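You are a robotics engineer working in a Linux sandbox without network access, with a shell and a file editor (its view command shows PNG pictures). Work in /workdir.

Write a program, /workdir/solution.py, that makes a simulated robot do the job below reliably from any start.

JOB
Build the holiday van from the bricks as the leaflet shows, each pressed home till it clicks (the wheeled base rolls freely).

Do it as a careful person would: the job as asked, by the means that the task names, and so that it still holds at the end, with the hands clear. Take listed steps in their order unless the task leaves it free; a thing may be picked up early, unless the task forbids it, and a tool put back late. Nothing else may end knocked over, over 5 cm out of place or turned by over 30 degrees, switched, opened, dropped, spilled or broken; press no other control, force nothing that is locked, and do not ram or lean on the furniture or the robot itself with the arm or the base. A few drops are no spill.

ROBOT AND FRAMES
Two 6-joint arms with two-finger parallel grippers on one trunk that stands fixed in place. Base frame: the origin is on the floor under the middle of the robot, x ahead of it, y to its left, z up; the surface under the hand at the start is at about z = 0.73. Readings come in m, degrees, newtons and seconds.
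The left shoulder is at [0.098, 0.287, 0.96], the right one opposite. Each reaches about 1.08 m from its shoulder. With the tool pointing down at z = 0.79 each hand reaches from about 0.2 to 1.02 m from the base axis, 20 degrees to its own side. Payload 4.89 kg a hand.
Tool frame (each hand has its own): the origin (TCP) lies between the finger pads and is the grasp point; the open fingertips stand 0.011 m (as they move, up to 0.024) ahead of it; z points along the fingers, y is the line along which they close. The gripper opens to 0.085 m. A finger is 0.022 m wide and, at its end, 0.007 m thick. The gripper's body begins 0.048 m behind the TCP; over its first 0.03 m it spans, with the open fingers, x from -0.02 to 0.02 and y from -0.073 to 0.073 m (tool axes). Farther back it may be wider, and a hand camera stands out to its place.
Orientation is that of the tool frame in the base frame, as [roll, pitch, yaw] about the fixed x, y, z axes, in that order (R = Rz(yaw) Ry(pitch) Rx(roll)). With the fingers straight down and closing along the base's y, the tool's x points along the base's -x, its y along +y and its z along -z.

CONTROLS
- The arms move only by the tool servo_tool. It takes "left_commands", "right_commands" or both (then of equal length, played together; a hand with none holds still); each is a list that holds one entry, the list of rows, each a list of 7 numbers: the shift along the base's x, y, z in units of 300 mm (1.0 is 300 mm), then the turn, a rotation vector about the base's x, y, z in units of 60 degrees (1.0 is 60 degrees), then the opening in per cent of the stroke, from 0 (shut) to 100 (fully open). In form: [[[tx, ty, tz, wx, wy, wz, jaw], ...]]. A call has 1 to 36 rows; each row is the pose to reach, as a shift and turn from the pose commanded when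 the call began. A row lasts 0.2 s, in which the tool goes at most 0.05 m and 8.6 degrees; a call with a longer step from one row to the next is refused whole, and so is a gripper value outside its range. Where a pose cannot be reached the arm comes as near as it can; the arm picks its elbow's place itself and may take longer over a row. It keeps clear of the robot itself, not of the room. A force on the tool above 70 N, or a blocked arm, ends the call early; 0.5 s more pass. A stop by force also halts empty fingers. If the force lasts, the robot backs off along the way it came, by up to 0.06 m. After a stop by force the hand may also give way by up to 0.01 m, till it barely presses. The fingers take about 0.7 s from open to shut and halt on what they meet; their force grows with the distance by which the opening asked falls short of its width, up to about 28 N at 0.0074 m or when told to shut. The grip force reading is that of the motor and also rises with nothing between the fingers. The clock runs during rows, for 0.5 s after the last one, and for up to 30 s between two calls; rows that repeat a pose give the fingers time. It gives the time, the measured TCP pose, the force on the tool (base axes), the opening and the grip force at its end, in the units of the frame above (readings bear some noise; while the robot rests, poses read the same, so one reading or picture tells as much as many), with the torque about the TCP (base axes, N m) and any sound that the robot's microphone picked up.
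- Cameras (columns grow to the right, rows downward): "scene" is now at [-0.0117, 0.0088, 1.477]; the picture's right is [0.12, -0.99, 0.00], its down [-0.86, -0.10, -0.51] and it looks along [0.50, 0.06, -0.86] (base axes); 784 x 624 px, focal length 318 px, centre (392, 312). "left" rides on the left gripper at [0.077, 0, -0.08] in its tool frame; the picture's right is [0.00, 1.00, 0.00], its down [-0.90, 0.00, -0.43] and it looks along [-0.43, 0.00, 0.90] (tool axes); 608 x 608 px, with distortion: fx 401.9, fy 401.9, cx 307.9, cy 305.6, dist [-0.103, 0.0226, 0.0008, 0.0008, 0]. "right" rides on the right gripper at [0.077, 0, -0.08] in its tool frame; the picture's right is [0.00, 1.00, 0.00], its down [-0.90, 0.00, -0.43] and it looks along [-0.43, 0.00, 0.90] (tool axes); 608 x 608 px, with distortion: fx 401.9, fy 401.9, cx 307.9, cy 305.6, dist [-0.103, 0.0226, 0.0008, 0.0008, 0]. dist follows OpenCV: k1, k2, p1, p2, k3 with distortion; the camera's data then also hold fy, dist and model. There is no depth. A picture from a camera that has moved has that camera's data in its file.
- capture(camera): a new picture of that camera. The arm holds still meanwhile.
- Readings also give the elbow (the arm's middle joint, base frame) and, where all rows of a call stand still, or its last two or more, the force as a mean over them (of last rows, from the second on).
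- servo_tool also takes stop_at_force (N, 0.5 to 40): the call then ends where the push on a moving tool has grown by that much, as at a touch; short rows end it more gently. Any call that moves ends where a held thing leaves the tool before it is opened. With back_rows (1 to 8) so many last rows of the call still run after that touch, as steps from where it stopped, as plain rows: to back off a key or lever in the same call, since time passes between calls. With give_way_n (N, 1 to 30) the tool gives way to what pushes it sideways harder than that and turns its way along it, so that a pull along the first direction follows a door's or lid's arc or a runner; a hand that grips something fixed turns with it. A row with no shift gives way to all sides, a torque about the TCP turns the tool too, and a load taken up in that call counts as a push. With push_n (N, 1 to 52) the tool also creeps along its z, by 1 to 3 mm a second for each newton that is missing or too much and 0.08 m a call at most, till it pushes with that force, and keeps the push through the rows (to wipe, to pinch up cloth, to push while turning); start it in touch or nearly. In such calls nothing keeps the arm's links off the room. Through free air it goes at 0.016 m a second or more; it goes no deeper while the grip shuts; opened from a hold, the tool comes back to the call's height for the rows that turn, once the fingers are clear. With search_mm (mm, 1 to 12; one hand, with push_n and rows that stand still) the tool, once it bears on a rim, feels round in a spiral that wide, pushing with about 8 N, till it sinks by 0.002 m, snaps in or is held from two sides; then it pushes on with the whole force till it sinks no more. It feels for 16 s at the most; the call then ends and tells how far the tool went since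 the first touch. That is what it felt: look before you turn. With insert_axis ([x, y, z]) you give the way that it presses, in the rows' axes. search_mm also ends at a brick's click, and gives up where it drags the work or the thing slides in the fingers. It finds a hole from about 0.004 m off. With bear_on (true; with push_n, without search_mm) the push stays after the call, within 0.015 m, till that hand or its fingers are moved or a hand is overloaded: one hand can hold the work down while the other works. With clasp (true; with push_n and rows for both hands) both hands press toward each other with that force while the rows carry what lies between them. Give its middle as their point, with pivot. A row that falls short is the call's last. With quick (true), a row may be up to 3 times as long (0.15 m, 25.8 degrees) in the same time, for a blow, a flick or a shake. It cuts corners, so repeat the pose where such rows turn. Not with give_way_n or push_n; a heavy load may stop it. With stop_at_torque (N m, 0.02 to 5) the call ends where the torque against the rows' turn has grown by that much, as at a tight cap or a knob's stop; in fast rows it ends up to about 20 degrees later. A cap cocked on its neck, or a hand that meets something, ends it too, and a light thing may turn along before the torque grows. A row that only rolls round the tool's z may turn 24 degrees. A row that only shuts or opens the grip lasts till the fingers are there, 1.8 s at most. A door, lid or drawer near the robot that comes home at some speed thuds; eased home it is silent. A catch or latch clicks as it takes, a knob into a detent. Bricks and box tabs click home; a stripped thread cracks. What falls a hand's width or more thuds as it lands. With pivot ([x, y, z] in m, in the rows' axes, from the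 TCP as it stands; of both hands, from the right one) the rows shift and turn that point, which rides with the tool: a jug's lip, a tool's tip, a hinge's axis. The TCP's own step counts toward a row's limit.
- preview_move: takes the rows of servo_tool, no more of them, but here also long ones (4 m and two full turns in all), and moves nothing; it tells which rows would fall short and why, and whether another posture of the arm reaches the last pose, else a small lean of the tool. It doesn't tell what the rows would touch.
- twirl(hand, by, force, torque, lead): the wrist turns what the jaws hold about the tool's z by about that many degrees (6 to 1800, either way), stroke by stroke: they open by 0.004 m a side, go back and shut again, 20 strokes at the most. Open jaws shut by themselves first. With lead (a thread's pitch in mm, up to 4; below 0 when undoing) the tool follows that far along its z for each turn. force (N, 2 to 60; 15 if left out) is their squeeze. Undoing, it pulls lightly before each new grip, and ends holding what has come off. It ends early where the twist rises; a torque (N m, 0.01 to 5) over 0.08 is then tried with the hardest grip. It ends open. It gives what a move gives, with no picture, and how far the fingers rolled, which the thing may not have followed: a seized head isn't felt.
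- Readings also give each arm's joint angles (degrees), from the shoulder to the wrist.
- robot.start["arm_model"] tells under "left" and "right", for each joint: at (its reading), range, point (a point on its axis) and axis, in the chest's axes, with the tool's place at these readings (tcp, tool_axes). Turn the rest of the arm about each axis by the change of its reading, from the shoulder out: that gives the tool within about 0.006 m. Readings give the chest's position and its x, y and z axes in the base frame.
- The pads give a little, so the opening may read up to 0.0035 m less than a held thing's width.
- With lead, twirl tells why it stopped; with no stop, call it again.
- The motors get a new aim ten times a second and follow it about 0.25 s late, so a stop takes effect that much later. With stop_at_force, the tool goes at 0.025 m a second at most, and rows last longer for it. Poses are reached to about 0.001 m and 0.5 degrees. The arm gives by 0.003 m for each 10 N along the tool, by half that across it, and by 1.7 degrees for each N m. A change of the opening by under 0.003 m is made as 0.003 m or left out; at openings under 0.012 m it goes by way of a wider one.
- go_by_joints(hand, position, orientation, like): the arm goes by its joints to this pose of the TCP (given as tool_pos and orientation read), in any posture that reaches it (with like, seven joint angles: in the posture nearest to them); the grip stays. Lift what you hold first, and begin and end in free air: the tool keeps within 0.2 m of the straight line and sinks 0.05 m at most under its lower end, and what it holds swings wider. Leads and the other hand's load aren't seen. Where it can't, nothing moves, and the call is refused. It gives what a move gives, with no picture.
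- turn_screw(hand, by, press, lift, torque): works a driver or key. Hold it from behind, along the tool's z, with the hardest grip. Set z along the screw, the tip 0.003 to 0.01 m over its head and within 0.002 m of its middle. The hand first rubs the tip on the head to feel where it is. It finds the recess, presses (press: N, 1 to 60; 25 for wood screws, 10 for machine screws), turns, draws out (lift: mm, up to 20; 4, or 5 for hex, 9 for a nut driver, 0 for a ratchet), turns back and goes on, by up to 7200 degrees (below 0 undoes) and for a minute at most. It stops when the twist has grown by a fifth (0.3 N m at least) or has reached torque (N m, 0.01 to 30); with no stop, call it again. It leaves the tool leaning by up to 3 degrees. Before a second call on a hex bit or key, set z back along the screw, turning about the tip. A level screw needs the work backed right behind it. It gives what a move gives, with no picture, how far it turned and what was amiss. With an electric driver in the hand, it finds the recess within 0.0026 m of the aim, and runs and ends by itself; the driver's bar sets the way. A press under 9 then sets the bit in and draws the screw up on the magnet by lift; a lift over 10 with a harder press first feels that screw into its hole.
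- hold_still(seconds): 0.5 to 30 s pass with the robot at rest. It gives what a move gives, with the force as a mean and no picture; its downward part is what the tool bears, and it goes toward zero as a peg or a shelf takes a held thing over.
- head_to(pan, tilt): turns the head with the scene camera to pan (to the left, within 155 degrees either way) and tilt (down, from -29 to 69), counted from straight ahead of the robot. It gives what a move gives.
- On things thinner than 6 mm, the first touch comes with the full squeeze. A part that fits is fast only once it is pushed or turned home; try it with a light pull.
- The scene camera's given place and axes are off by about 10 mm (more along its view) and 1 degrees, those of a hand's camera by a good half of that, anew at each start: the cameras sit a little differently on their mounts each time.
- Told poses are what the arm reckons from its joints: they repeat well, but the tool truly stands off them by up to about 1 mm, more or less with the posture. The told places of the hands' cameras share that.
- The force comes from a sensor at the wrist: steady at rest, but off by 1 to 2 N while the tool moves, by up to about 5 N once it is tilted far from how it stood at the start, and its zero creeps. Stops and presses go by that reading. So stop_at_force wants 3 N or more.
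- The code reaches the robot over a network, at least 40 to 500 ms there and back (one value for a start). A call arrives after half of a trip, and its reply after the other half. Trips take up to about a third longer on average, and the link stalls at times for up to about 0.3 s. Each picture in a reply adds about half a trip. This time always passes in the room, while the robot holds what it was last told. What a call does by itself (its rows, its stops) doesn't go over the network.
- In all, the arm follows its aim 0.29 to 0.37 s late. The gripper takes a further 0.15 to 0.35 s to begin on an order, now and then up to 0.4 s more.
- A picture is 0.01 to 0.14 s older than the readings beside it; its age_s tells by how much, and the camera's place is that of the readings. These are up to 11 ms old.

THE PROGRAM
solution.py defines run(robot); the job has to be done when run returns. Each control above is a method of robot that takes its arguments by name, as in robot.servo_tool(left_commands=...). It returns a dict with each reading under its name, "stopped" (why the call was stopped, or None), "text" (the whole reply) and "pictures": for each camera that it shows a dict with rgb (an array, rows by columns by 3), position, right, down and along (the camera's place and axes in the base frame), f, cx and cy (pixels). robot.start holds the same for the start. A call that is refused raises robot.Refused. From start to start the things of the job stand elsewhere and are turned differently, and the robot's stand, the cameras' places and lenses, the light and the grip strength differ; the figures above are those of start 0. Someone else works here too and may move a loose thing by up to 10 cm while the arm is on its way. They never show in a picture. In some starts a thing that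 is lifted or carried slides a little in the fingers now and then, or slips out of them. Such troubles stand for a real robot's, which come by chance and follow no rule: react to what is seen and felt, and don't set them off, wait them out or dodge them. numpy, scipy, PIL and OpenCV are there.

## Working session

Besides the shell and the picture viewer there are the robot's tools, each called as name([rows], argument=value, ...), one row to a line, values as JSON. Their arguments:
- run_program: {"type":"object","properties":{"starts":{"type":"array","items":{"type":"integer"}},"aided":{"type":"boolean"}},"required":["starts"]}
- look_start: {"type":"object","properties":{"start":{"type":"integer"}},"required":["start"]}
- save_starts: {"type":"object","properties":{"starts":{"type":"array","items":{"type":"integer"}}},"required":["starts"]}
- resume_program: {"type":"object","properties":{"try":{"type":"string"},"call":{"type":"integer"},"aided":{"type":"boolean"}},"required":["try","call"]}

Start 0 reads:
time_s: 0.0
left_tool_pos: [0.5826, 0.4288, 1.0419]
left_orientation: [-180.0, 0.0, 180.0]
left_wrist_force: [0.0, 0.0, 0.0]
left_torque: [0.0, 0.0, 0.0]
left_opening: 0.0853
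left_grasp_force: 0.1
left_joint angles: [-15.9, 3.5, 0.0, 101.3, 104.8, 90.0, -15.9]
left_elbow: [0.0871, 0.4201, 1.3839]
right_tool_pos: [0.6014, -0.1506, 1.0032]
right_orientation: [180.0, 0.0, -180.0]
right_wrist_force: [0.0, 0.0, 0.0]
right_torque: [0.0, 0.0, 0.0]
right_opening: 0.0853
right_grasp_force: 0.1
right_joint angles: [13.6, 16.1, 0.0, 92.2, 108.3, 90.0, 13.6]
right_elbow: [0.173, -0.386, 1.368]
chest position: [-0.0001, 0.0, 0.9601]
chest axes: [[1.0, -0.0002, 0.0], [0.0002, 1.0, 0.0], [0.0, 0.0, 1.0]]
head pan, tilt: [6.7, 59.6]
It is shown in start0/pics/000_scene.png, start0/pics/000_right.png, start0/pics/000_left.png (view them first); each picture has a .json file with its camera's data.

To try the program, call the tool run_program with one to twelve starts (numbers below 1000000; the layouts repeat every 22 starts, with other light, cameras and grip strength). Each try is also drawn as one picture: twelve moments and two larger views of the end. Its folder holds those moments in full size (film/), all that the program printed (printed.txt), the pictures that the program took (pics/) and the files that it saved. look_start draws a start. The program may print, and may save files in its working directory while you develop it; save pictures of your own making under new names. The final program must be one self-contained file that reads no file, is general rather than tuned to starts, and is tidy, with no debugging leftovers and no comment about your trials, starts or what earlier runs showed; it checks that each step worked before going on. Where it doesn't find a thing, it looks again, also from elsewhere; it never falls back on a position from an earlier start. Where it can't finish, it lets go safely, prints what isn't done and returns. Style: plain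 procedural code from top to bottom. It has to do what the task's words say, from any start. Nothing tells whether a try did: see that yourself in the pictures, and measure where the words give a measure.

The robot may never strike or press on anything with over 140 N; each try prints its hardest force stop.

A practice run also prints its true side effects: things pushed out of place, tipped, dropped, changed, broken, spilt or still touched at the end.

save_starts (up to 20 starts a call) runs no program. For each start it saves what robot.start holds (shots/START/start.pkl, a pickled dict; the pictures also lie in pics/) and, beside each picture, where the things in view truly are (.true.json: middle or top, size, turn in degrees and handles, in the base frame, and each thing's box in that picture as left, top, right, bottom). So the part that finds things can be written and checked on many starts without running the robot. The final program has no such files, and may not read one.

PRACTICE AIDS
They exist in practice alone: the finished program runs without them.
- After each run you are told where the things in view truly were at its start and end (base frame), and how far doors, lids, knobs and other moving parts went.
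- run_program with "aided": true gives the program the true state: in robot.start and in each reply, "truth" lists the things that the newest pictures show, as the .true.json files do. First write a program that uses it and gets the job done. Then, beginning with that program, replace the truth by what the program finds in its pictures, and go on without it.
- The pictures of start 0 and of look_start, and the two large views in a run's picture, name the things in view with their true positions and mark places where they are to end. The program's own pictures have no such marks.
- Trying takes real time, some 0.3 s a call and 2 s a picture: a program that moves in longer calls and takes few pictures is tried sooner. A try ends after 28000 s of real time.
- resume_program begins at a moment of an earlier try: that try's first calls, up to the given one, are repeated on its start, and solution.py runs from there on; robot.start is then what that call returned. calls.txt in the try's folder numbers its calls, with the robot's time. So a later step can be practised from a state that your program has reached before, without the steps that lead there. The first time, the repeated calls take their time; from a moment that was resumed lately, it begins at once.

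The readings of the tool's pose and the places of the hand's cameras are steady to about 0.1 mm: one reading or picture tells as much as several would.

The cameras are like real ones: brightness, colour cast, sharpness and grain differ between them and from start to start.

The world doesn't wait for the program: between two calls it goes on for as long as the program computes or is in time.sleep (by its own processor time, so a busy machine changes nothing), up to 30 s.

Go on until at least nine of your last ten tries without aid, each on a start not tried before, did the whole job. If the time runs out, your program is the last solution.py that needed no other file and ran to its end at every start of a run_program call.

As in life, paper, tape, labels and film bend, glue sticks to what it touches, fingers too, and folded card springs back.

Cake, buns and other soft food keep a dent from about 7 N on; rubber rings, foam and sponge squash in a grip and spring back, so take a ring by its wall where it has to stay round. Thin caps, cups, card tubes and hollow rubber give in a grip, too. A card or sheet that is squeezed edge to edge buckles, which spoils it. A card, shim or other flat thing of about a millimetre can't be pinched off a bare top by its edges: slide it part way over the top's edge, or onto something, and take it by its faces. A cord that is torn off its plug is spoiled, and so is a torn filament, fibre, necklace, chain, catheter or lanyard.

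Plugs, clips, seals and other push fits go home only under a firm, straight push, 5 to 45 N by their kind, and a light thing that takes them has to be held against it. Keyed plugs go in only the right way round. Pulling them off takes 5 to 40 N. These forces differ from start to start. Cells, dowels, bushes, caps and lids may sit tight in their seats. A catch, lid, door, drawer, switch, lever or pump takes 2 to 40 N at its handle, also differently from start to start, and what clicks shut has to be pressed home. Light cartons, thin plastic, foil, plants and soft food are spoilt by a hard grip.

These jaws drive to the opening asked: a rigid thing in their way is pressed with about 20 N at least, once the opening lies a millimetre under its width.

```bash
cd /workdir; ls -laR . | head -50; cat start0/pics/*.json; nproc; python3 -V; python3 -c "import cv2, scipy, numpy; print(cv2.__version__, scipy.__version__, numpy.__version__)"
```

```text
.:
total 16
drwxr-xr-x  4 agent agent 4096 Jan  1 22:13 .
drwxr-xr-x 22 root  root  4096 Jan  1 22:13 ..
drwxr-xr-x  2 agent agent 4096 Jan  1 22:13 pics
drwxr-xr-x  3 agent agent 4096 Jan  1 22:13 start0

./pics:
total 8
drwxr-xr-x 2 agent agent 4096 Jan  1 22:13 .
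drwxr-xr-x 4 agent agent 4096 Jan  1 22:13 ..

./start0:
total 12
drwxr-xr-x 3 agent agent 4096 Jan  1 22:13 .
drwxr-xr-x 4 agent agent 4096 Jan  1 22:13 ..
drwxr-xr-x 2 agent agent 4096 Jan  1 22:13 pics

./start0/pics:
total 1564
drwxr-xr-x 2 agent agent   4096 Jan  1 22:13 .
drwxr-xr-x 3 agent agent   4096 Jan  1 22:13 ..
-rw-r--r-- 1 agent agent    270 Jan  1  1970 000_left.json
-rw-r--r-- 1 agent agent 452833 Jan  1  1970 000_left.png
-rw-r--r-- 1 agent agent    273 Jan  1  1970 000_right.json
-rw-r--r-- 1 agent agent 448849 Jan  1  1970 000_right.png
-rw-r--r-- 1 agent agent    197 Jan  1  1970 000_scene.json
-rw-r--r-- 1 agent agent 673696 Jan  1  1970 000_scene.png
{"position": [0.5053, 0.4294, 1.1224], "right": [0.001, 1.0, 0.001], "down": [0.9035, -0.0013, 0.4286], "along": [0.4286, 0.0005, -0.9035], "f": 401.9, "cx": 307.9, "cy": 305.6, "fy": 401.9, "dist": [-0.103, 0.0226, 0.0008, 0.0008, 0], "model": "radial", "age_s": 0.115}{"position": [0.5254, -0.1508, 1.0833], "right": [0.0001, 1.0, 0.0015], "down": [0.9037, -0.0008, 0.4282], "along": [0.4282, 0.0013, -0.9037], "f": 401.9, "cx": 307.9, "cy": 305.6, "fy": 401.9, "dist": [-0.103, 0.0226, 0.0008, 0.0008, 0], "model": "radial", "age_s": 0.098}{"position": [-0.0117, 0.0088, 1.477], "right": [0.1172, -0.9931, 0.0], "down": [-0.8563, -0.101, -0.5066], "along": [0.5031, 0.0593, -0.8622], "f": 317.7, "cx": 392.0, "cy": 312.0, "age_s": 0.109}2
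Python 3.13.15
4.12.0 1.16.1 2.3.5
```

View /workdir/start0/pics/000_scene.png

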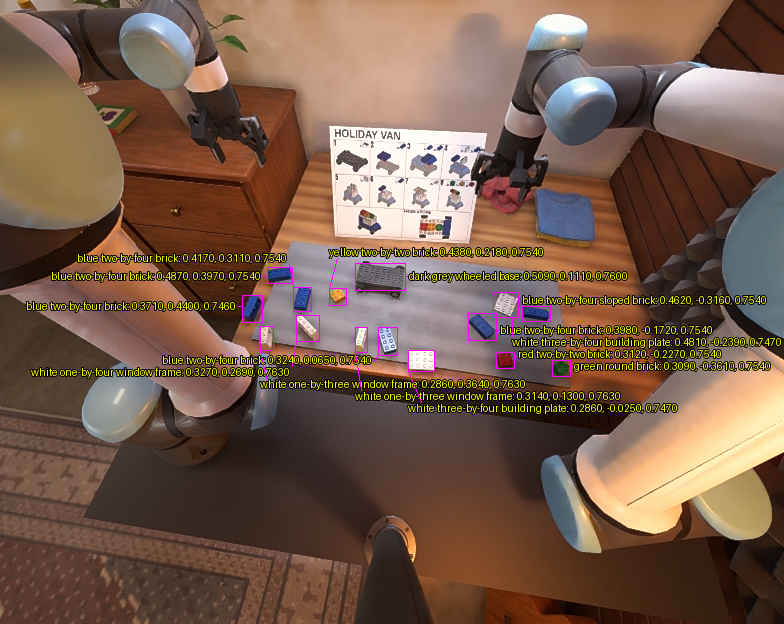

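View /workdir/start0/pics/000_right.png

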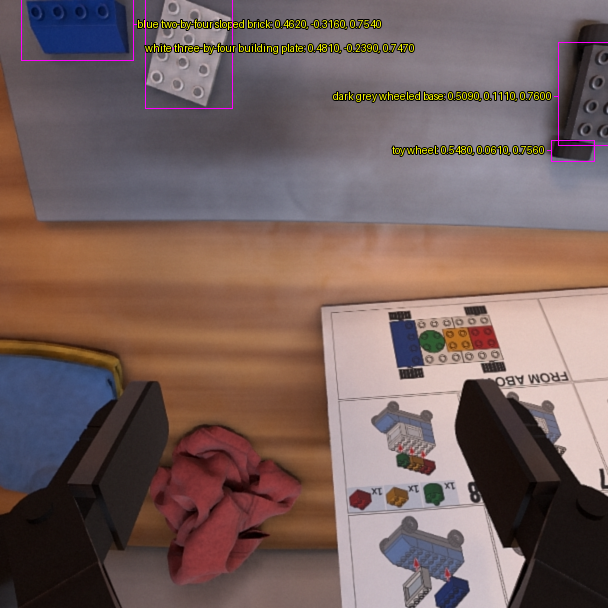

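View /workdir/start0/pics/000_left.png

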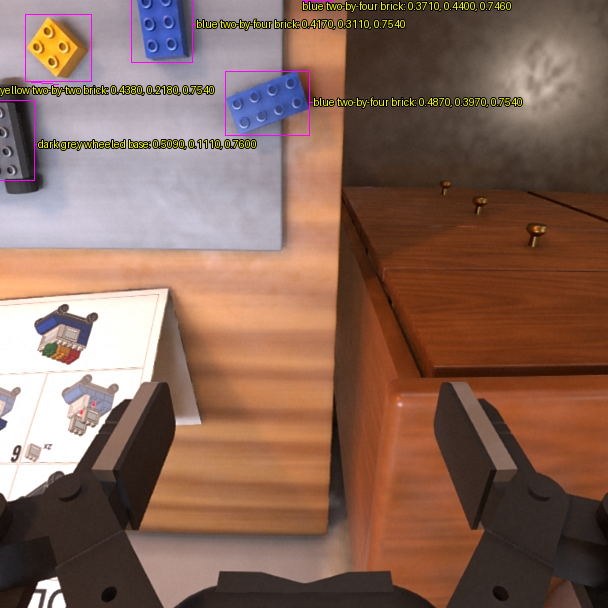

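save_starts(starts=[0,1,2,3,4,5,6,7,8,9,10,11,12,13,14,15,16,17,18,19])

```text
shots/0: start.pkl, pics/000_scene.true.json, pics/000_right.true.json, pics/000_left.true.json
shots/1: start.pkl, pics/000_scene.true.json, pics/000_right.true.json, pics/000_left.true.json
shots/2: start.pkl, pics/000_scene.true.json, pics/000_right.true.json, pics/000_left.true.json
shots/3: start.pkl, pics/000_scene.true.json, pics/000_right.true.json, pics/000_left.true.json
shots/4: start.pkl, pics/000_scene.true.json, pics/000_right.true.json, pics/000_left.true.json
shots/5: start.pkl, pics/000_scene.true.json, pics/000_right.true.json, pics/000_left.true.json
shots/6: start.pkl, pics/000_scene.true.json, pics/000_right.true.json, pics/000_left.true.json
shots/7: start.pkl, pics/000_scene.true.json, pics/000_right.true.json, pics/000_left.true.json
shots/8: start.pkl, pics/000_scene.true.json, pics/000_right.true.json, pics/000_left.true.json
shots/9: start.pkl, pics/000_scene.true.json, pics/000_right.true.json, pics/000_left.true.json
shots/10: start.pkl, pics/000_scene.true.json, pics/000_right.true.json, pics/000_left.true.json
shots/11: start.pkl, pics/000_scene.true.json, pics/000_right.true.json, pics/000_left.true.json
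shots/12: start.pkl, pics/000_scene.true.json, pics/000_right.true.json, pics/000_left.true.json
shots/13: start.pkl, pics/000_scene.true.json, pics/000_right.true.json, pics/000_left.true.json
shots/14: start.pkl, pics/000_scene.true.json, pics/000_right.true.json, pics/000_left.true.json
shots/15: start.pkl, pics/000_scene.true.json, pics/000_right.true.json, pics/000_left.true.json
shots/16: start.pkl, pics/000_scene.true.json, pics/000_right.true.json, pics/000_left.true.json
shots/17: start.pkl, pics/000_scene.true.json, pics/000_right.true.json, pics/000_left.true.json
shots/18: start.pkl, pics/000_scene.true.json, pics/000_right.true.json, pics/000_left.true.json
shots/19: start.pkl, pics/000_scene.true.json, pics/000_right.true.json, pics/000_left.true.json
```

look_start(start=1)

```text
time_s: 0.0
left_tool_pos: [0.5428, 0.2623, 1.0671]
left_orientation: [180.0, 0.0, 179.9]
left_wrist_force: [0.0, 0.0, 0.0]
left_torque: [0.0, 0.0, 0.0]
left_opening: 0.0851
left_grasp_force: 0.0
left_joint angles: [2.7, 0.7, 0.0, 100.4, 101.1, 90.0, 2.7]
left_elbow: [0.065, 0.4128, 1.3849]
right_tool_pos: [0.5683, -0.2355, 1.0918]
right_orientation: [180.0, 0.0, -180.0]
right_wrist_force: [0.0, 0.0, 0.0]
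right_torque: [0.0, 0.0, 0.0]
right_opening: 0.0851
right_grasp_force: 0.1
right_joint angles: [5.6, 4.8, 0.0, 92.5, 97.3, 90.0, 5.6]
right_elbow: [0.094, -0.4099, 1.3841]
chest position: [0.0, 0.0001, 0.9599]
chest axes: [[1.0, -0.0002, 0.0], [0.0002, 1.0, 0.0], [0.0, 0.0, 1.0]]
head pan, tilt: [-1.8, 52.2]
pictures: runs/002_start1/pics/000_scene.png, runs/002_start1/pics/000_right.png, runs/002_start1/pics/000_left.png
```

```bash
cd /workdir; ls shots/0 shots/0/pics; python3 -c "
import json,pickle
for c in ['scene','right','left']:
    d=json.load(open(f'shots/0/pics/000_{c}.true.json'))
    print(c)
    for t in (d if isinstance(d,list) else [d]): print(t)
s=pickle.load(open('shots/0/start.pkl','rb'))
for k,v in s.items():
    if k!='pictures': print(k,v)
for k,v in s['pictures'].items(): print(k,{a:b for a,b in v.items() if a!='rgb'})
"
```

```text
shots/0:
pics
start.pkl

shots/0/pics:
000_left.json
000_left.png
000_left.true.json
000_right.json
000_right.png
000_right.true.json
000_scene.json
000_scene.png
000_scene.true.json
scene
{'time_s': 0.0, 'things': [{'name': 'dark grey wheeled base', 'centre': [0.509, 0.111, 0.76], 'size': [0.128, 0.09, 0.036], 'yaw': -92.0, 'tilt': 0, 'foot_top_z': [0.742, 0.778], 'box': [355, 263, 405, 290]}, {'name': 'blue two-by-four brick', 'centre': [0.324, 0.065, 0.754], 'size': [0.064, 0.032, 0.023], 'yaw': -156.0, 'tilt': 0, 'foot_top_z': [0.742, 0.765], 'box': [378, 327, 397, 355]}, {'name': 'blue two-by-four brick', 'centre': [0.417, 0.311, 0.754], 'size': [0.064, 0.032, 0.023], 'yaw': -177.0, 'tilt': 0, 'foot_top_z': [0.742, 0.765], 'box': [293, 287, 311, 311]}, {'name': 'blue two-by-four brick', 'centre': [0.371, 0.44, 0.746], 'size': [0.064, 0.032, 0.023], 'yaw': 178.0, 'tilt': 90, 'foot_top_z': [0.73, 0.762], 'box': [242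, 295, 262, 322]}, {'name': 'blue two-by-four sloped brick', 'centre': [0.462, -0.316, 0.754], 'size': [0.032, 0.064, 0.023], 'yaw': -3.0, 'tilt': 0, 'foot_top_z': [0.742, 0.765], 'box': [522, 306, 550, 321]}, {'name': 'blue two-by-four brick', 'centre': [0.487, 0.397, 0.754], 'size': [0.064, 0.032, 0.023], 'yaw': -71.0, 'tilt': 0, 'foot_top_z': [0.742, 0.765], 'box': [267, 267, 292, 283]}, {'name': 'white one-by-four window frame', 'centre': [0.327, 0.269, 0.763], 'size': [0.064, 0.016, 0.043], 'yaw': 53.0, 'tilt': 0, 'foot_top_z': [0.742, 0.785], 'box': [296, 315, 319, 341]}, {'name': 'white one-by-three window frame', 'centre': [0.286, 0.364, 0.763], 'size': [0.048, 0.016, 0.043], 'yaw': -167.0, 'tilt': 0, 'foot_top_z': [0.742, 0.785], 'box': [260, 326, 273, 350]}, {'name': 'white one-by-three window frame', 'centre': [0.314, 0.13, 0.763], 'size': [0.048, 0.016, 0.043], 'yaw': -3.0, 'tilt': 0, 'foot_top_z': [0.742, 0.785], 'box': [355, 327, 367, 352]}, {'name': 'blue two-by-four brick', 'centre': [0.398, -0.172, 0.754], 'size': [0.064, 0.032, 0.023], 'yaw': 44.0, 'tilt': 0, 'foot_top_z': [0.742, 0.765], 'box': [468, 313, 496, 340]}, {'name': 'white three-by-four building plate', 'centre': [0.286, -0.025, 0.747], 'size': [0.064, 0.048, 0.011], 'yaw': -85.0, 'tilt': 0, 'foot_top_z': [0.742, 0.753], 'box': [408, 350, 434, 371]}, {'name': 'white three-by-four building plate', 'centre': [0.481, -0.239, 0.747], 'size': [0.064, 0.048, 0.011], 'yaw': 159.0, 'tilt': 0, 'foot_top_z': [0.742, 0.753], 'box': [493, 292, 518, 317]}, {'name': 'red two-by-two brick', 'centre': [0.312, -0.227, 0.754], 'size': [0.032, 0.032, 0.023], 'yaw': 103.0, 'tilt': 0, 'foot_top_z': [0.742, 0.765], 'box': [496, 352, 514, 368]}, {'name': 'yellow two-by-two brick', 'centre': [0.438, 0.218, 0.754], 'size':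 [0.032, 0.032, 0.023], 'yaw': 42.0, 'tilt': 0, 'foot_top_z': [0.742, 0.765], 'box': [329, 288, 346, 305]}, {'name': 'green round brick', 'centre': [0.309, -0.361, 0.754], 'size': [0.032, 0.032, 0.023], 'yaw': 147.0, 'tilt': 0, 'foot_top_z': [0.742, 0.765], 'box': [552, 360, 570, 376]}, {'name': 'toy wheel', 'centre': [0.548, 0.061, 0.756], 'moves': 'turns', 'axis': [1.0, -0.03, 0.0], 'pivot': [0.548, 0.061, 0.756], 'now': -0.0, 'shut_open': [0.0, 360.0]}]}
right
{'time_s': 0.0, 'things': [{'name': 'dark grey wheeled base', 'centre': [0.509, 0.111, 0.76], 'size': [0.128, 0.09, 0.036], 'yaw': -92.0, 'tilt': 0, 'foot_top_z': [0.742, 0.778], 'box': [558, 42, 629, 145]}, {'name': 'blue two-by-four brick', 'centre': [0.324, 0.065, 0.754], 'size': [0.064, 0.032, 0.023], 'yaw': -156.0, 'tilt': 0, 'foot_top_z': [0.742, 0.765]}, {'name': 'blue two-by-four brick', 'centre': [0.417, 0.311, 0.754], 'size': [0.064, 0.032, 0.023], 'yaw': -177.0, 'tilt': 0, 'foot_top_z': [0.742, 0.765]}, {'name': 'blue two-by-four brick', 'centre': [0.371, 0.44, 0.746], 'size': [0.064, 0.032, 0.023], 'yaw': 178.0, 'tilt': 90, 'foot_top_z': [0.73, 0.762]}, {'name': 'blue two-by-four sloped brick', 'centre': [0.462, -0.316, 0.754], 'size': [0.032, 0.064, 0.023], 'yaw': -3.0, 'tilt': 0, 'foot_top_z': [0.742, 0.765], 'box': [21, -7, 133, 60]}, {'name': 'blue two-by-four brick', 'centre': [0.487, 0.397, 0.754], 'size': [0.064, 0.032, 0.023], 'yaw': -71.0, 'tilt': 0, 'foot_top_z': [0.742, 0.765]}, {'name': 'white one-by-four window frame', 'centre': [0.327, 0.269, 0.763], 'size': [0.064, 0.016, 0.043], 'yaw': 53.0, 'tilt': 0, 'foot_top_z': [0.742, 0.785]}, {'name': 'white one-by-three window frame', 'centre': [0.286, 0.364, 0.763], 'size': [0.048, 0.016, 0.043], 'yaw': -167.0, 'tilt': 0, 'foot_top_z': [0.742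, 0.785]}, {'name': 'white one-by-three window frame', 'centre': [0.314, 0.13, 0.763], 'size': [0.048, 0.016, 0.043], 'yaw': -3.0, 'tilt': 0, 'foot_top_z': [0.742, 0.785]}, {'name': 'blue two-by-four brick', 'centre': [0.398, -0.172, 0.754], 'size': [0.064, 0.032, 0.023], 'yaw': 44.0, 'tilt': 0, 'foot_top_z': [0.742, 0.765]}, {'name': 'white three-by-four building plate', 'centre': [0.286, -0.025, 0.747], 'size': [0.064, 0.048, 0.011], 'yaw': -85.0, 'tilt': 0, 'foot_top_z': [0.742, 0.753]}, {'name': 'white three-by-four building plate', 'centre': [0.481, -0.239, 0.747], 'size': [0.064, 0.048, 0.011], 'yaw': 159.0, 'tilt': 0, 'foot_top_z': [0.742, 0.753], 'box': [145, -9, 232, 108]}, {'name': 'red two-by-two brick', 'centre': [0.312, -0.227, 0.754], 'size': [0.032, 0.032, 0.023], 'yaw': 103.0, 'tilt': 0, 'foot_top_z': [0.742, 0.765]}, {'name': 'yellow two-by-two brick', 'centre': [0.438, 0.218, 0.754], 'size': [0.032, 0.032, 0.023], 'yaw': 42.0, 'tilt': 0, 'foot_top_z': [0.742, 0.765]}, {'name': 'green round brick', 'centre': [0.309, -0.361, 0.754], 'size': [0.032, 0.032, 0.023], 'yaw': 147.0, 'tilt': 0, 'foot_top_z': [0.742, 0.765]}, {'name': 'toy wheel', 'centre': [0.548, 0.061, 0.756], 'moves': 'turns', 'axis': [1.0, -0.03, 0.0], 'pivot': [0.548, 0.061, 0.756], 'now': -0.0, 'shut_open': [0.0, 360.0], 'box': [551, 140, 594, 161]}]}
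left
{'time_s': 0.0, 'things': [{'name': 'dark grey wheeled base', 'centre': [0.509, 0.111, 0.76], 'size': [0.128, 0.09, 0.036], 'yaw': -92.0, 'tilt': 0, 'foot_top_z': [0.742, 0.778], 'box': [-13, 100, 34, 180]}, {'name': 'blue two-by-four brick', 'centre': [0.324, 0.065, 0.754], 'size': [0.064, 0.032, 0.023], 'yaw': -156.0, 'tilt': 0, 'foot_top_z': [0.742, 0.765]}, {'name': 'blue two-by-four brick', 'centre': [0.417, 0.311, 0.754], 'size': [0.064, 0.032, 0.023], 'yaw': -177.0, 'tilt': 0, 'foot_top_z': [0.742, 0.765], 'box': [131, -16, 192, 62]}, {'name': 'blue two-by-four brick', 'centre': [0.371, 0.44, 0.746], 'size': [0.064, 0.032, 0.023], 'yaw': 178.0, 'tilt': 90, 'foot_top_z': [0.73, 0.762], 'box': [302, -18, 333, 0]}, {'name': 'blue two-by-four sloped brick', 'centre': [0.462, -0.316, 0.754], 'size': [0.032, 0.064, 0.023], 'yaw': -3.0, 'tilt': 0, 'foot_top_z': [0.742, 0.765]}, {'name': 'blue two-by-four brick', 'centre': [0.487, 0.397, 0.754], 'size': [0.064, 0.032, 0.023], 'yaw': -71.0, 'tilt': 0, 'foot_top_z': [0.742, 0.765], 'box': [225, 71, 309, 135]}, {'name': 'white one-by-four window frame', 'centre': [0.327, 0.269, 0.763], 'size': [0.064, 0.016, 0.043], 'yaw': 53.0, 'tilt': 0, 'foot_top_z': [0.742, 0.785]}, {'name': 'white one-by-three window frame', 'centre': [0.286, 0.364, 0.763], 'size': [0.048, 0.016, 0.043], 'yaw': -167.0, 'tilt': 0, 'foot_top_z': [0.742, 0.785]}, {'name': 'white one-by-three window frame', 'centre': [0.314, 0.13, 0.763], 'size': [0.048, 0.016, 0.043], 'yaw': -3.0, 'tilt': 0, 'foot_top_z': [0.742, 0.785]}, {'name': 'blue two-by-four brick', 'centre': [0.398, -0.172, 0.754], 'size': [0.064, 0.032, 0.023], 'yaw': 44.0, 'tilt': 0, 'foot_top_z': [0.742, 0.765]}, {'name': 'white three-by-four building plate', 'centre': [0.286, -0.025, 0.747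], 'size': [0.064, 0.048, 0.011], 'yaw': -85.0, 'tilt': 0, 'foot_top_z': [0.742, 0.753]}, {'name': 'white three-by-four building plate', 'centre': [0.481, -0.239, 0.747], 'size': [0.064, 0.048, 0.011], 'yaw': 159.0, 'tilt': 0, 'foot_top_z': [0.742, 0.753]}, {'name': 'red two-by-two brick', 'centre': [0.312, -0.227, 0.754], 'size': [0.032, 0.032, 0.023], 'yaw': 103.0, 'tilt': 0, 'foot_top_z': [0.742, 0.765]}, {'name': 'yellow two-by-two brick', 'centre': [0.438, 0.218, 0.754], 'size': [0.032, 0.032, 0.023], 'yaw': 42.0, 'tilt': 0, 'foot_top_z': [0.742, 0.765], 'box': [25, 14, 91, 81]}, {'name': 'green round brick', 'centre': [0.309, -0.361, 0.754], 'size': [0.032, 0.032, 0.023], 'yaw': 147.0, 'tilt': 0, 'foot_top_z': [0.742, 0.765]}, {'name': 'toy wheel', 'centre': [0.548, 0.061, 0.756], 'moves': 'turns', 'axis': [1.0, -0.03, 0.0], 'pivot': [0.548, 0.061, 0.756], 'now': -0.0, 'shut_open': [0.0, 360.0]}]}
stopped None
text time_s: 0.0
left_tool_pos: [0.5826, 0.4288, 1.0419]
left_orientation: [-180.0, 0.0, 180.0]
left_wrist_force: [0.0, 0.0, 0.0]
left_torque: [0.0, 0.0, 0.0]
left_opening: 0.0853
left_grasp_force: 0.1
left_joint angles: [-15.9, 3.5, 0.0, 101.3, 104.8, 90.0, -15.9]
left_elbow: [0.0871, 0.4201, 1.3839]
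right_tool_pos: [0.6014, -0.1506, 1.0032]
right_orientation: [180.0, 0.0, -180.0]
right_wrist_force: [0.0, 0.0, 0.0]
right_torque: [0.0, 0.0, 0.0]
right_opening: 0.0853
right_grasp_force: 0.1
right_joint angles: [13.6, 16.1, 0.0, 92.2, 108.3, 90.0, 13.6]
right_elbow: [0.173, -0.386, 1.368]
chest position: [-0.0001, 0.0, 0.9601]
chest axes: [[1.0, -0.0002, 0.0], [0.0002, 1.0, 0.0], [0.0, 0.0, 1.0]]
head pan, tilt: [6.7, 59.6]
time_s 0.0
left_tool_pos [0.5826, 0.4288, 1.0419]
left_orientation [-180.0, 0.0, 180.0]
left_wrist_force [0.0, 0.0, 0.0]
left_torque [0.0, 0.0, 0.0]
left_opening 0.0853
left_grasp_force 0.1
left_joint angles [-15.9, 3.5, 0.0, 101.3, 104.8, 90.0, -15.9]
left_elbow [0.0871, 0.4201, 1.3839]
right_tool_pos [0.6014, -0.1506, 1.0032]
right_orientation [180.0, 0.0, -180.0]
right_wrist_force [0.0, 0.0, 0.0]
right_torque [0.0, 0.0, 0.0]
right_opening 0.0853
right_grasp_force 0.1
right_joint angles [13.6, 16.1, 0.0, 92.2, 108.3, 90.0, 13.6]
right_elbow [0.173, -0.386, 1.368]
chest position [-0.0001, 0.0, 0.9601]
chest axes [[1.0, -0.0002, 0.0], [0.0002, 1.0, 0.0], [0.0, 0.0, 1.0]]
head pan, tilt [6.7, 59.6]
arm_model {'left': {'at': [-15.85, 3.54, 0.0, 101.27, 104.83, 90.01, -15.86], 'range': [[-170.0, 170.0], [-95.0, 112.0], [0.0, 0.0], [2.0, 164.0], [-66.0, 273.0], [-170.0, 170.0], [-175.0, 175.0]], 'point': [[0.06, 0.42, 0.0], [0.0977, 0.2872, 0.0], [0.0977, 0.2872, 0.0], [0.0872, 0.4204, 0.4242], [0.4517, 0.524, 0.3239], [0.4864, 0.4018, 0.3239], [0.5826, 0.4291, 0.224]], 'axis': [[0.0, 0.0, -1.0], [-0.2731, 0.962, 0.0], [0.0, 0.0, 0.0], [-0.2731, 0.962, 0.0], [0.2731, -0.962, 0.0], [0.962, 0.2731, 0.0001], [-0.0001, -0.0001, 1.0]], 'slides': [False, False, False, False, False, False, False], 'tcp': [0.5827, 0.4291, 0.0819], 'tool_axes': [[-1.0, 0.0001, -0.0001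], [0.0001, 1.0, 0.0001], [0.0001, 0.0001, -1.0]]}, 'right': {'at': [13.63, 16.07, 0.0, 92.24, 108.32, 89.96, 13.61], 'range': [[-170.0, 170.0], [-95.0, 112.0], [0.0, 0.0], [2.0, 164.0], [-66.0, 273.0], [-170.0, 170.0], [-175.0, 175.0]], 'point': [[0.06, -0.42, 0.0], [0.0275, -0.2859, 0.0], [0.0275, -0.2859, 0.0], [0.1727, -0.3855, 0.4084], [0.5343, -0.2978, 0.2853], [0.5044, -0.1743, 0.2853], [0.6016, -0.1507, 0.1853]], 'axis': [[0.0, 0.0, 1.0], [-0.2357, 0.9718, 0.0], [0.0, 0.0, 0.0], [-0.2357, 0.9718, 0.0], [0.2357, -0.9718, 0.0], [-0.9718, -0.2357, -0.0002], [0.0, 0.0007, -1.0]], 'slides': [False, False, False, False, False, False, False], 'tcp': [0.6016, -0.1506, 0.0432], 'tool_axes': [[-1.0, -0.0005, 0.0], [-0.0005, 1.0, 0.0007], [0.0, 0.0007, -1.0]]}}
scene {'position': array([-0.0117,  0.0088,  1.477 ]), 'right': array([ 0.1172, -0.9931,  0.    ]), 'down': array([-0.8563, -0.101 , -0.5066]), 'along': array([ 0.5031,  0.0593, -0.8622]), 'f': 317.7, 'cx': 392.0, 'cy': 312.0, 'age_s': 0.109}
right {'position': array([ 0.5254, -0.1508,  1.0833]), 'right': array([1.0e-04, 1.0e+00, 1.5e-03]), 'down': array([ 9.037e-01, -8.000e-04,  4.282e-01]), 'along': array([ 0.4282,  0.0013, -0.9037]), 'f': 401.9, 'cx': 307.9, 'cy': 305.6, 'fy': 401.9, 'dist': array([-0.103 ,  0.0226,  0.0008,  0.0008,  0.    ]), 'model': 'radial', 'age_s': 0.098}
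left {'position': array([0.5053, 0.4294, 1.1224]), 'right': array([0.001, 1.   , 0.001]), 'down': array([ 0.9035, -0.0013,  0.4286]), 'along': array([ 4.286e-01,  5.000e-04, -9.035e-01]), 'f': 401.9, 'cx': 307.9, 'cy': 305.6, 'fy': 401.9, 'dist': array([-0.103 ,  0.0226,  0.0008,  0.0008,  0.    ]), 'model': 'radial', 'age_s': 0.115}
```

View /workdir/runs/002_start1/pics/000_scene.png

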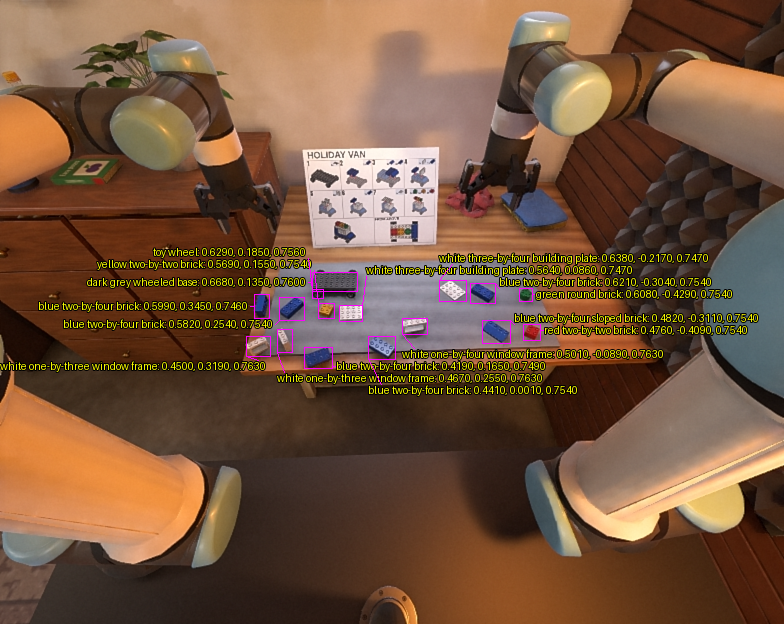

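save_starts(starts=[20,21,22,23,24,25,26,27,28,29,30,31,32,33,34,35,36,37,38,39])

```text
shots/20: start.pkl, pics/000_scene.true.json, pics/000_right.true.json, pics/000_left.true.json
shots/21: start.pkl, pics/000_scene.true.json, pics/000_right.true.json, pics/000_left.true.json
shots/22: start.pkl, pics/000_scene.true.json, pics/000_right.true.json, pics/000_left.true.json
shots/23: start.pkl, pics/000_scene.true.json, pics/000_right.true.json, pics/000_left.true.json
shots/24: start.pkl, pics/000_scene.true.json, pics/000_right.true.json, pics/000_left.true.json
shots/25: start.pkl, pics/000_scene.true.json, pics/000_right.true.json, pics/000_left.true.json
shots/26: start.pkl, pics/000_scene.true.json, pics/000_right.true.json, pics/000_left.true.json
shots/27: start.pkl, pics/000_scene.true.json, pics/000_right.true.json, pics/000_left.true.json
shots/28: start.pkl, pics/000_scene.true.json, pics/000_right.true.json, pics/000_left.true.json
shots/29: start.pkl, pics/000_scene.true.json, pics/000_right.true.json, pics/000_left.true.json
shots/30: start.pkl, pics/000_scene.true.json, pics/000_right.true.json, pics/000_left.true.json
shots/31: start.pkl, pics/000_scene.true.json, pics/000_right.true.json, pics/000_left.true.json
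shots/32: start.pkl, pics/000_scene.true.json, pics/000_right.true.json, pics/000_left.true.json
shots/33: start.pkl, pics/000_scene.true.json, pics/000_right.true.json, pics/000_left.true.json
shots/34: start.pkl, pics/000_scene.true.json, pics/000_right.true.json, pics/000_left.true.json
shots/35: start.pkl, pics/000_scene.true.json, pics/000_right.true.json, pics/000_left.true.json
shots/36: start.pkl, pics/000_scene.true.json, pics/000_right.true.json, pics/000_left.true.json
shots/37: start.pkl, pics/000_scene.true.json, pics/000_right.true.json, pics/000_left.true.json
shots/38: start.pkl, pics/000_scene.true.json, pics/000_right.true.json, pics/000_left.true.json
shots/39: start.pkl, pics/000_scene.true.json, pics/000_right.true.json, pics/000_left.true.json
```

```bash
cd /workdir; python3 -c "
import json,pickle
for i in range(24):
    try: d=json.load(open(f'shots/{i}/pics/000_scene.true.json'))
    except: continue
    s=pickle.load(open(f'shots/{i}/start.pkl','rb'))
    print('==',i,s['left_tool_pos'],s['right_tool_pos'],s['head pan, tilt'],s['chest position'])
    if i<6:
      for t in d['things']:
        if 'size' in t: print('  ',t['name'],t['centre'],t['yaw'],t['tilt'],t['foot_top_z'])
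    else:
      print('  ',len(d['things']),[(t['name'][:22],t['centre'],t['yaw'],t['tilt']) for t in d['things'] if 'size' in t and (t['tilt']>0 or 'base' in t['name'] or t['foot_top_z'][0]<0.74)])
"
```

```text
== 0 [0.5826, 0.4288, 1.0419] [0.6014, -0.1506, 1.0032] [6.7, 59.6] [-0.0001, 0.0, 0.9601]
   dark grey wheeled base [0.509, 0.111, 0.76] -92.0 0 [0.742, 0.778]
   blue two-by-four brick [0.324, 0.065, 0.754] -156.0 0 [0.742, 0.765]
   blue two-by-four brick [0.417, 0.311, 0.754] -177.0 0 [0.742, 0.765]
   blue two-by-four brick [0.371, 0.44, 0.746] 178.0 90 [0.73, 0.762]
   blue two-by-four sloped brick [0.462, -0.316, 0.754] -3.0 0 [0.742, 0.765]
   blue two-by-four brick [0.487, 0.397, 0.754] -71.0 0 [0.742, 0.765]
   white one-by-four window frame [0.327, 0.269, 0.763] 53.0 0 [0.742, 0.785]
   white one-by-three window frame [0.286, 0.364, 0.763] -167.0 0 [0.742, 0.785]
   white one-by-three window frame [0.314, 0.13, 0.763] -3.0 0 [0.742, 0.785]
   blue two-by-four brick [0.398, -0.172, 0.754] 44.0 0 [0.742, 0.765]
   white three-by-four building plate [0.286, -0.025, 0.747] -85.0 0 [0.742, 0.753]
   white three-by-four building plate [0.481, -0.239, 0.747] 159.0 0 [0.742, 0.753]
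   red two-by-two brick [0.312, -0.227, 0.754] 103.0 0 [0.742, 0.765]
   yellow two-by-two brick [0.438, 0.218, 0.754] 42.0 0 [0.742, 0.765]
   green round brick [0.309, -0.361, 0.754] 147.0 0 [0.742, 0.765]
== 1 [0.5428, 0.2623, 1.0671] [0.5683, -0.2355, 1.0918] [-1.8, 52.2] [0.0, 0.0001, 0.9599]
   dark grey wheeled base [0.668, 0.135, 0.76] 88.0 0 [0.742, 0.778]
   blue two-by-four brick [0.621, -0.304, 0.754] -133.0 0 [0.742, 0.765]
   blue two-by-four brick [0.599, 0.345, 0.746] -178.0 90 [0.73, 0.762]
   blue two-by-four brick [0.419, 0.165, 0.749] 109.0 18 [0.73, 0.768]
   blue two-by-four sloped brick [0.482, -0.311, 0.754] 135.0 0 [0.742, 0.765]
   blue two-by-four brick [0.582, 0.254, 0.754] -37.0 0 [0.742, 0.765]
   white one-by-four window frame [0.501, -0.089, 0.763] -81.0 0 [0.742, 0.785]
   white one-by-three window frame [0.45, 0.319, 0.763] -60.0 0 [0.742, 0.785]
   white one-by-three window frame [0.467, 0.255, 0.763] -151.0 0 [0.742, 0.785]
   blue two-by-four brick [0.441, 0.001, 0.754] -126.0 0 [0.742, 0.765]
   white three-by-four building plate [0.564, 0.086, 0.747] -88.0 0 [0.742, 0.753]
   white three-by-four building plate [0.638, -0.217, 0.747] 38.0 0 [0.742, 0.753]
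   red two-by-two brick [0.476, -0.409, 0.754] 55.0 0 [0.742, 0.765]
   yellow two-by-two brick [0.569, 0.155, 0.754] -21.0 0 [0.742, 0.765]
   green round brick [0.608, -0.429, 0.754] -159.0 0 [0.742, 0.765]
== 2 [0.6203, 0.4155, 1.0913] [0.5469, -0.1211, 1.0495] [6.8, 51.0] [-0.0001, -0.0, 0.96]
   dark grey wheeled base [0.653, 0.21, 0.76] -46.0 0 [0.742, 0.778]
   blue two-by-four brick [0.58, -0.076, 0.742] -45.0 0 [0.73, 0.753]
   blue two-by-four brick [0.418, 0.291, 0.754] 135.0 0 [0.742, 0.765]
   blue two-by-four brick [0.521, 0.256, 0.754] -95.0 0 [0.742, 0.765]
   blue two-by-four sloped brick [0.965, -0.2, 0.752] 24.0 17 [0.73, 0.773]
   blue two-by-four brick [0.478, 0.328, 0.754] -155.0 0 [0.742, 0.765]
   white one-by-four window frame [0.383, 0.201, 0.763] -117.0 0 [0.742, 0.785]
   white one-by-three window frame [0.497, 0.188, 0.763] -77.0 0 [0.742, 0.785]
   white one-by-three window frame [0.477, 0.072, 0.763] 29.0 0 [0.742, 0.785]
   blue two-by-four brick [0.857, -0.085, 0.754] 87.0 0 [0.742, 0.765]
   white three-by-four building plate [0.555, 0.035, 0.747] 29.0 0 [0.742, 0.753]
   white three-by-four building plate [0.66, -0.114, 0.747] 94.0 0 [0.742, 0.753]
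   red two-by-two brick [0.895, -0.271, 0.75] -91.0 25 [0.73, 0.77]
   yellow two-by-two brick [0.426, 0.389, 0.754] 168.0 0 [0.742, 0.765]
   green round brick [0.829, -0.19, 0.754] 16.0 0 [0.742, 0.765]
== 3 [0.6354, 0.341, 1.0238] [0.6685, -0.2877, 1.0633] [2.8, 53.5] [-0.0001, 0.0001, 0.96]
   dark grey wheeled base [0.667, 0.204, 0.76] -45.0 0 [0.742, 0.778]
   blue two-by-four brick [0.821, 0.008, 0.754] -44.0 0 [0.742, 0.765]
   blue two-by-four brick [0.431, 0.283, 0.754] 136.0 0 [0.742, 0.765]
   blue two-by-four brick [0.511, 0.065, 0.754] -11.0 0 [0.742, 0.765]
   blue two-by-four sloped brick [0.759, -0.022, 0.754] 166.0 0 [0.742, 0.765]
   blue two-by-four brick [0.291, 0.264, 0.747] -126.0 26 [0.73, 0.765]
   white one-by-four window frame [0.382, 0.234, 0.763] 3.0 0 [0.742, 0.785]
   white one-by-three window frame [0.377, 0.32, 0.763] -112.0 0 [0.742, 0.785]
   white one-by-three window frame [0.541, 0.164, 0.763] 79.0 0 [0.742, 0.785]
   blue two-by-four brick [0.913, -0.119, 0.754] 144.0 0 [0.742, 0.765]
   white three-by-four building plate [0.576, -0.005, 0.747] 12.0 0 [0.742, 0.753]
   white three-by-four building plate [0.776, -0.225, 0.747] 96.0 0 [0.742, 0.753]
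   red two-by-two brick [0.929, -0.263, 0.748] -134.0 30 [0.73, 0.766]
   yellow two-by-two brick [0.447, 0.34, 0.754] -4.0 0 [0.742, 0.765]
   green round brick [0.826, -0.294, 0.748] -21.0 36 [0.725, 0.771]
== 4 [0.5099, 0.3025, 1.0969] [0.5792, -0.1808, 1.0704] [-2.2, 65.6] [-0.0001, 0.0001, 0.9601]
   dark grey wheeled base [0.516, 0.122, 0.76] -90.0 0 [0.742, 0.778]
   blue two-by-four brick [0.339, 0.158, 0.754] 1.0 0 [0.742, 0.765]
   blue two-by-four brick [0.368, 0.426, 0.752] -64.0 19 [0.73, 0.775]
   blue two-by-four brick [0.491, 0.228, 0.754] 12.0 0 [0.742, 0.765]
   blue two-by-four sloped brick [0.446, -0.324, 0.754] -21.0 0 [0.742, 0.765]
   blue two-by-four brick [0.317, 0.253, 0.754] -8.0 0 [0.742, 0.765]
   white one-by-four window frame [0.321, 0.334, 0.763] 97.0 0 [0.742, 0.785]
   white one-by-three window frame [0.273, 0.392, 0.76] -178.0 27 [0.73, 0.789]
   white one-by-three window frame [0.269, -0.03, 0.759] 170.0 22 [0.73, 0.787]
   blue two-by-four brick [0.384, -0.239, 0.754] -113.0 0 [0.742, 0.765]
   white three-by-four building plate [0.404, 0.263, 0.747] 96.0 0 [0.742, 0.753]
   white three-by-four building plate [0.338, 0.041, 0.747] 62.0 0 [0.742, 0.753]
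   red two-by-two brick [0.459, -0.13, 0.754] 11.0 0 [0.742, 0.765]
   yellow two-by-two brick [0.441, 0.415, 0.754] 74.0 0 [0.742, 0.765]
   green round brick [0.475, -0.247, 0.754] -6.0 0 [0.742, 0.765]
== 5 [0.6382, 0.2711, 1.05] [0.5421, -0.1424, 1.0937] [1.5, 52.3] [-0.0, -0.0001, 0.96]
   dark grey wheeled base [0.656, 0.125, 0.76] -91.0 0 [0.742, 0.778]
   blue two-by-four brick [0.606, -0.275, 0.754] 170.0 0 [0.742, 0.765]
   blue two-by-four brick [0.548, 0.349, 0.754] 90.0 0 [0.742, 0.765]
   blue two-by-four brick [0.433, 0.09, 0.754] 123.0 0 [0.742, 0.765]
   blue two-by-four sloped brick [0.488, -0.08, 0.754] -4.0 0 [0.742, 0.765]
   blue two-by-four brick [0.626, 0.392, 0.754] 142.0 0 [0.742, 0.765]
   white one-by-four window frame [0.479, 0.244, 0.763] -166.0 0 [0.742, 0.785]
   white one-by-three window frame [0.447, 0.387, 0.763] -61.0 0 [0.742, 0.785]
   white one-by-three window frame [0.449, 0.009, 0.763] 146.0 0 [0.742, 0.785]
   blue two-by-four brick [0.603, -0.091, 0.754] 58.0 0 [0.742, 0.765]
   white three-by-four building plate [0.478, 0.167, 0.747] -172.0 0 [0.742, 0.753]
   white three-by-four building plate [0.465, -0.328, 0.747] -113.0 0 [0.742, 0.753]
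   red two-by-two brick [0.608, -0.211, 0.754] -54.0 0 [0.742, 0.765]
   yellow two-by-two brick [0.547, 0.27, 0.754] 90.0 0 [0.742, 0.765]
   green round brick [0.58, -0.349, 0.754] 62.0 0 [0.742, 0.765]
== 6 [0.57, 0.2976, 1.1038] [0.5422, -0.1425, 1.0345] [-6.9, 57.4] [-0.0, -0.0, 0.9601]
   16 [('dark grey wheeled base', [0.566, 0.072, 0.76], -90.0, 0), ('blue two-by-four brick', [0.404, -0.445, 0.748], -178.0, 28), ('brick board', [0.505, -0.03, 0.736], -90.0, 0)]
== 7 [0.5446, 0.2794, 1.0537] [0.5354, -0.1654, 1.0571] [7.4, 50.7] [0.0, -0.0, 0.9601]
   16 [('dark grey wheeled base', [0.667, 0.199, 0.76], -45.0, 0), ('red two-by-two brick', [0.96, -0.24, 0.749], 93.0, 21)]
== 8 [0.6946, 0.2863, 1.0364] [0.6114, -0.156, 1.0963] [1.1, 58.1] [0.0003, -0.0, 0.9599]
   16 [('dark grey wheeled base', [0.561, 0.081, 0.76], -91.0, 0), ('blue two-by-four brick', [0.327, 0.311, 0.753], -36.0, 19), ('white one-by-four wind', [0.319, 0.231, 0.76], 149.0, 19), ('white one-by-three win', [0.318, -0.002, 0.76], -14.0, 26)]
== 9 [0.6289, 0.2986, 1.0001] [0.5425, -0.1403, 1.1015] [0.1, 58.5] [-0.0002, -0.0001, 0.9601]
   16 [('dark grey wheeled base', [0.566, 0.122, 0.76], -90.0, 0), ('blue two-by-four brick', [0.317, 0.145, 0.747], -86.0, 26)]
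== 10 [0.682, 0.3202, 1.0474] [0.6029, -0.3036, 1.0317] [9.1, 53.2] [-0.0001, -0.0, 0.9598]
   16 [('dark grey wheeled base', [0.666, 0.072, 0.76], -90.0, 0), ('white one-by-three win', [0.443, 0.39, 0.758], -99.0, 19)]
== 11 [0.5458, 0.1288, 1.066] [0.6023, -0.331, 1.0932] [-8.5, 59.3] [-0.0, -0.0, 0.9599]
   16 [('dark grey wheeled base', [0.516, 0.022, 0.76], -90.0, 0), ('white one-by-three win', [0.268, 0.23, 0.758], 11.0, 20), ('yellow two-by-two bric', [0.27, 0.17, 0.749], 64.0, 22)]
== 12 [0.6118, 0.2916, 1.0165] [0.5741, -0.2588, 1.0596] [-1.1, 52.6] [-0.0002, 0.0, 0.96]
   16 [('dark grey wheeled base', [0.666, 0.072, 0.76], -90.0, 0), ('white one-by-three win', [0.484, 0.384, 0.759], 84.0, 25), ('yellow two-by-two bric', [0.42, 0.303, 0.748], -12.0, 31)]
== 13 [0.5322, 0.1772, 1.0262] [0.6132, -0.389, 1.0289] [-11.2, 64.5] [-0.0, -0.0, 0.9599]
   16 [('dark grey wheeled base', [0.454, 0.025, 0.76], -90.0, 0), ('white one-by-three win', [0.381, 0.346, 0.738], 7.0, 90), ('yellow two-by-two bric', [0.306, 0.338, 0.747], 90.0, 25)]
== 14 [0.4995, 0.2544, 1.0971] [0.5661, -0.1844, 1.0107] [3.7, 55.9] [-0.0001, 0.0001, 0.9602]
   16 [('dark grey wheeled base', [0.616, 0.072, 0.76], -90.0, 0), ('blue two-by-four brick', [0.363, -0.162, 0.747], 82.0, 24), ('blue two-by-four brick', [0.513, 0.383, 0.75], -133.0, 16), ('blue two-by-four slope', [0.378, -0.324, 0.752], -80.0, 18), ('brick board', [0.555, -0.03, 0.736], -90.0, 0)]
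== 15 [0.5247, 0.1967, 1.054] [0.5634, -0.2561, 1.0672] [0.9, 59.2] [0.0, -0.0001, 0.9601]
   16 [('dark grey wheeled base', [0.608, 0.106, 0.76], -90.0, 0), ('blue two-by-four brick', [0.478, 0.411, 0.751], 102.0, 17), ('white one-by-three win', [0.425, 0.415, 0.759], 75.0, 23), ('yellow two-by-two bric', [0.361, 0.031, 0.747], 7.0, 26)]
== 16 [0.6161, 0.3271, 1.0389] [0.5244, -0.197, 1.07] [2.1, 54.7] [0.0001, 0.0001, 0.9599]
   16 [('dark grey wheeled base', [0.616, 0.122, 0.76], -90.0, 0), ('blue two-by-four brick', [0.532, 0.425, 0.753], 102.0, 20)]
== 17 [0.5793, 0.2672, 1.0842] [0.5153, -0.2213, 1.075] [-4.2, 50.5] [0.0001, -0.0001, 0.9602]
   16 [('dark grey wheeled base', [0.722, 0.211, 0.76], -45.0, 0), ('blue two-by-four brick', [0.942, -0.295, 0.751], 114.0, 17), ('yellow two-by-two bric', [0.585, 0.005, 0.749], 94.0, 23)]
== 18 [0.5352, 0.1667, 1.0911] [0.6012, -0.4229, 1.0011] [-9.9, 59.1] [-0.0001, 0.0001, 0.9601]
   16 [('dark grey wheeled base', [0.566, 0.022, 0.76], -90.0, 0), ('blue two-by-four brick', [0.313, 0.216, 0.747], 97.0, 23), ('blue two-by-four brick', [0.383, 0.338, 0.747], 180.0, 23), ('blue two-by-four brick', [0.535, 0.328, 0.751], 89.0, 19), ('blue two-by-four brick', [0.325, -0.28, 0.751], -11.0, 17), ('green round brick', [0.325, -0.466, 0.748], 89.0, 28)]
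== 19 [0.5276, 0.3545, 1.0889] [0.5722, -0.1937, 1.0375] [13.8, 52.3] [-0.0001, 0.0001, 0.96]
   16 [('dark grey wheeled base', [0.667, 0.204, 0.76], -45.0, 0), ('blue two-by-four slope', [0.563, -0.064, 0.746], -177.0, 90), ('white three-by-four bu', [0.435, 0.401, 0.745], -133.0, 24)]
== 20 [0.5942, 0.29, 1.0994] [0.5921, -0.2457, 1.0624] [0.3, 57.4] [0.0001, 0.0001, 0.9599]
   16 [('dark grey wheeled base', [0.561, 0.118, 0.76], -91.0, 0), ('blue two-by-four brick', [0.493, 0.431, 0.749], 18.0, 19), ('white one-by-three win', [0.313, 0.406, 0.758], -173.0, 20), ('red two-by-two brick', [0.456, -0.394, 0.75], -136.0, 25)]
== 21 [0.6572, 0.3843, 1.0223] [0.6036, -0.1556, 1.0616] [1.6, 59.2] [-0.0002, 0.0001, 0.96]
   16 [('dark grey wheeled base', [0.516, 0.072, 0.76], -90.0, 0), ('blue two-by-four brick', [0.28, 0.249, 0.753], -154.0, 19), ('white one-by-three win', [0.269, 0.181, 0.751], -90.0, 0), ('yellow two-by-two bric', [0.343, 0.382, 0.749], -32.0, 23), ('van leaflet', [0.779, 0.03, 0.863], -99.0, 0)]
== 22 [0.6056, 0.3618, 1.02] [0.5561, -0.0683, 1.0618] [-0.7, 60.2] [-0.0, -0.0, 0.9602]
   16 [('dark grey wheeled base', [0.509, 0.111, 0.76], -92.0, 0), ('blue two-by-four brick', [0.371, 0.44, 0.746], 178.0, 90)]
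== 23 [0.6712, 0.2428, 1.0013] [0.573, -0.316, 1.05] [-4.6, 54.0] [-0.0002, 0.0001, 0.9599]
   16 [('dark grey wheeled base', [0.668, 0.135, 0.76], 88.0, 0), ('blue two-by-four brick', [0.599, 0.345, 0.746], -178.0, 90), ('blue two-by-four brick', [0.419, 0.165, 0.749], 109.0, 18)]
```

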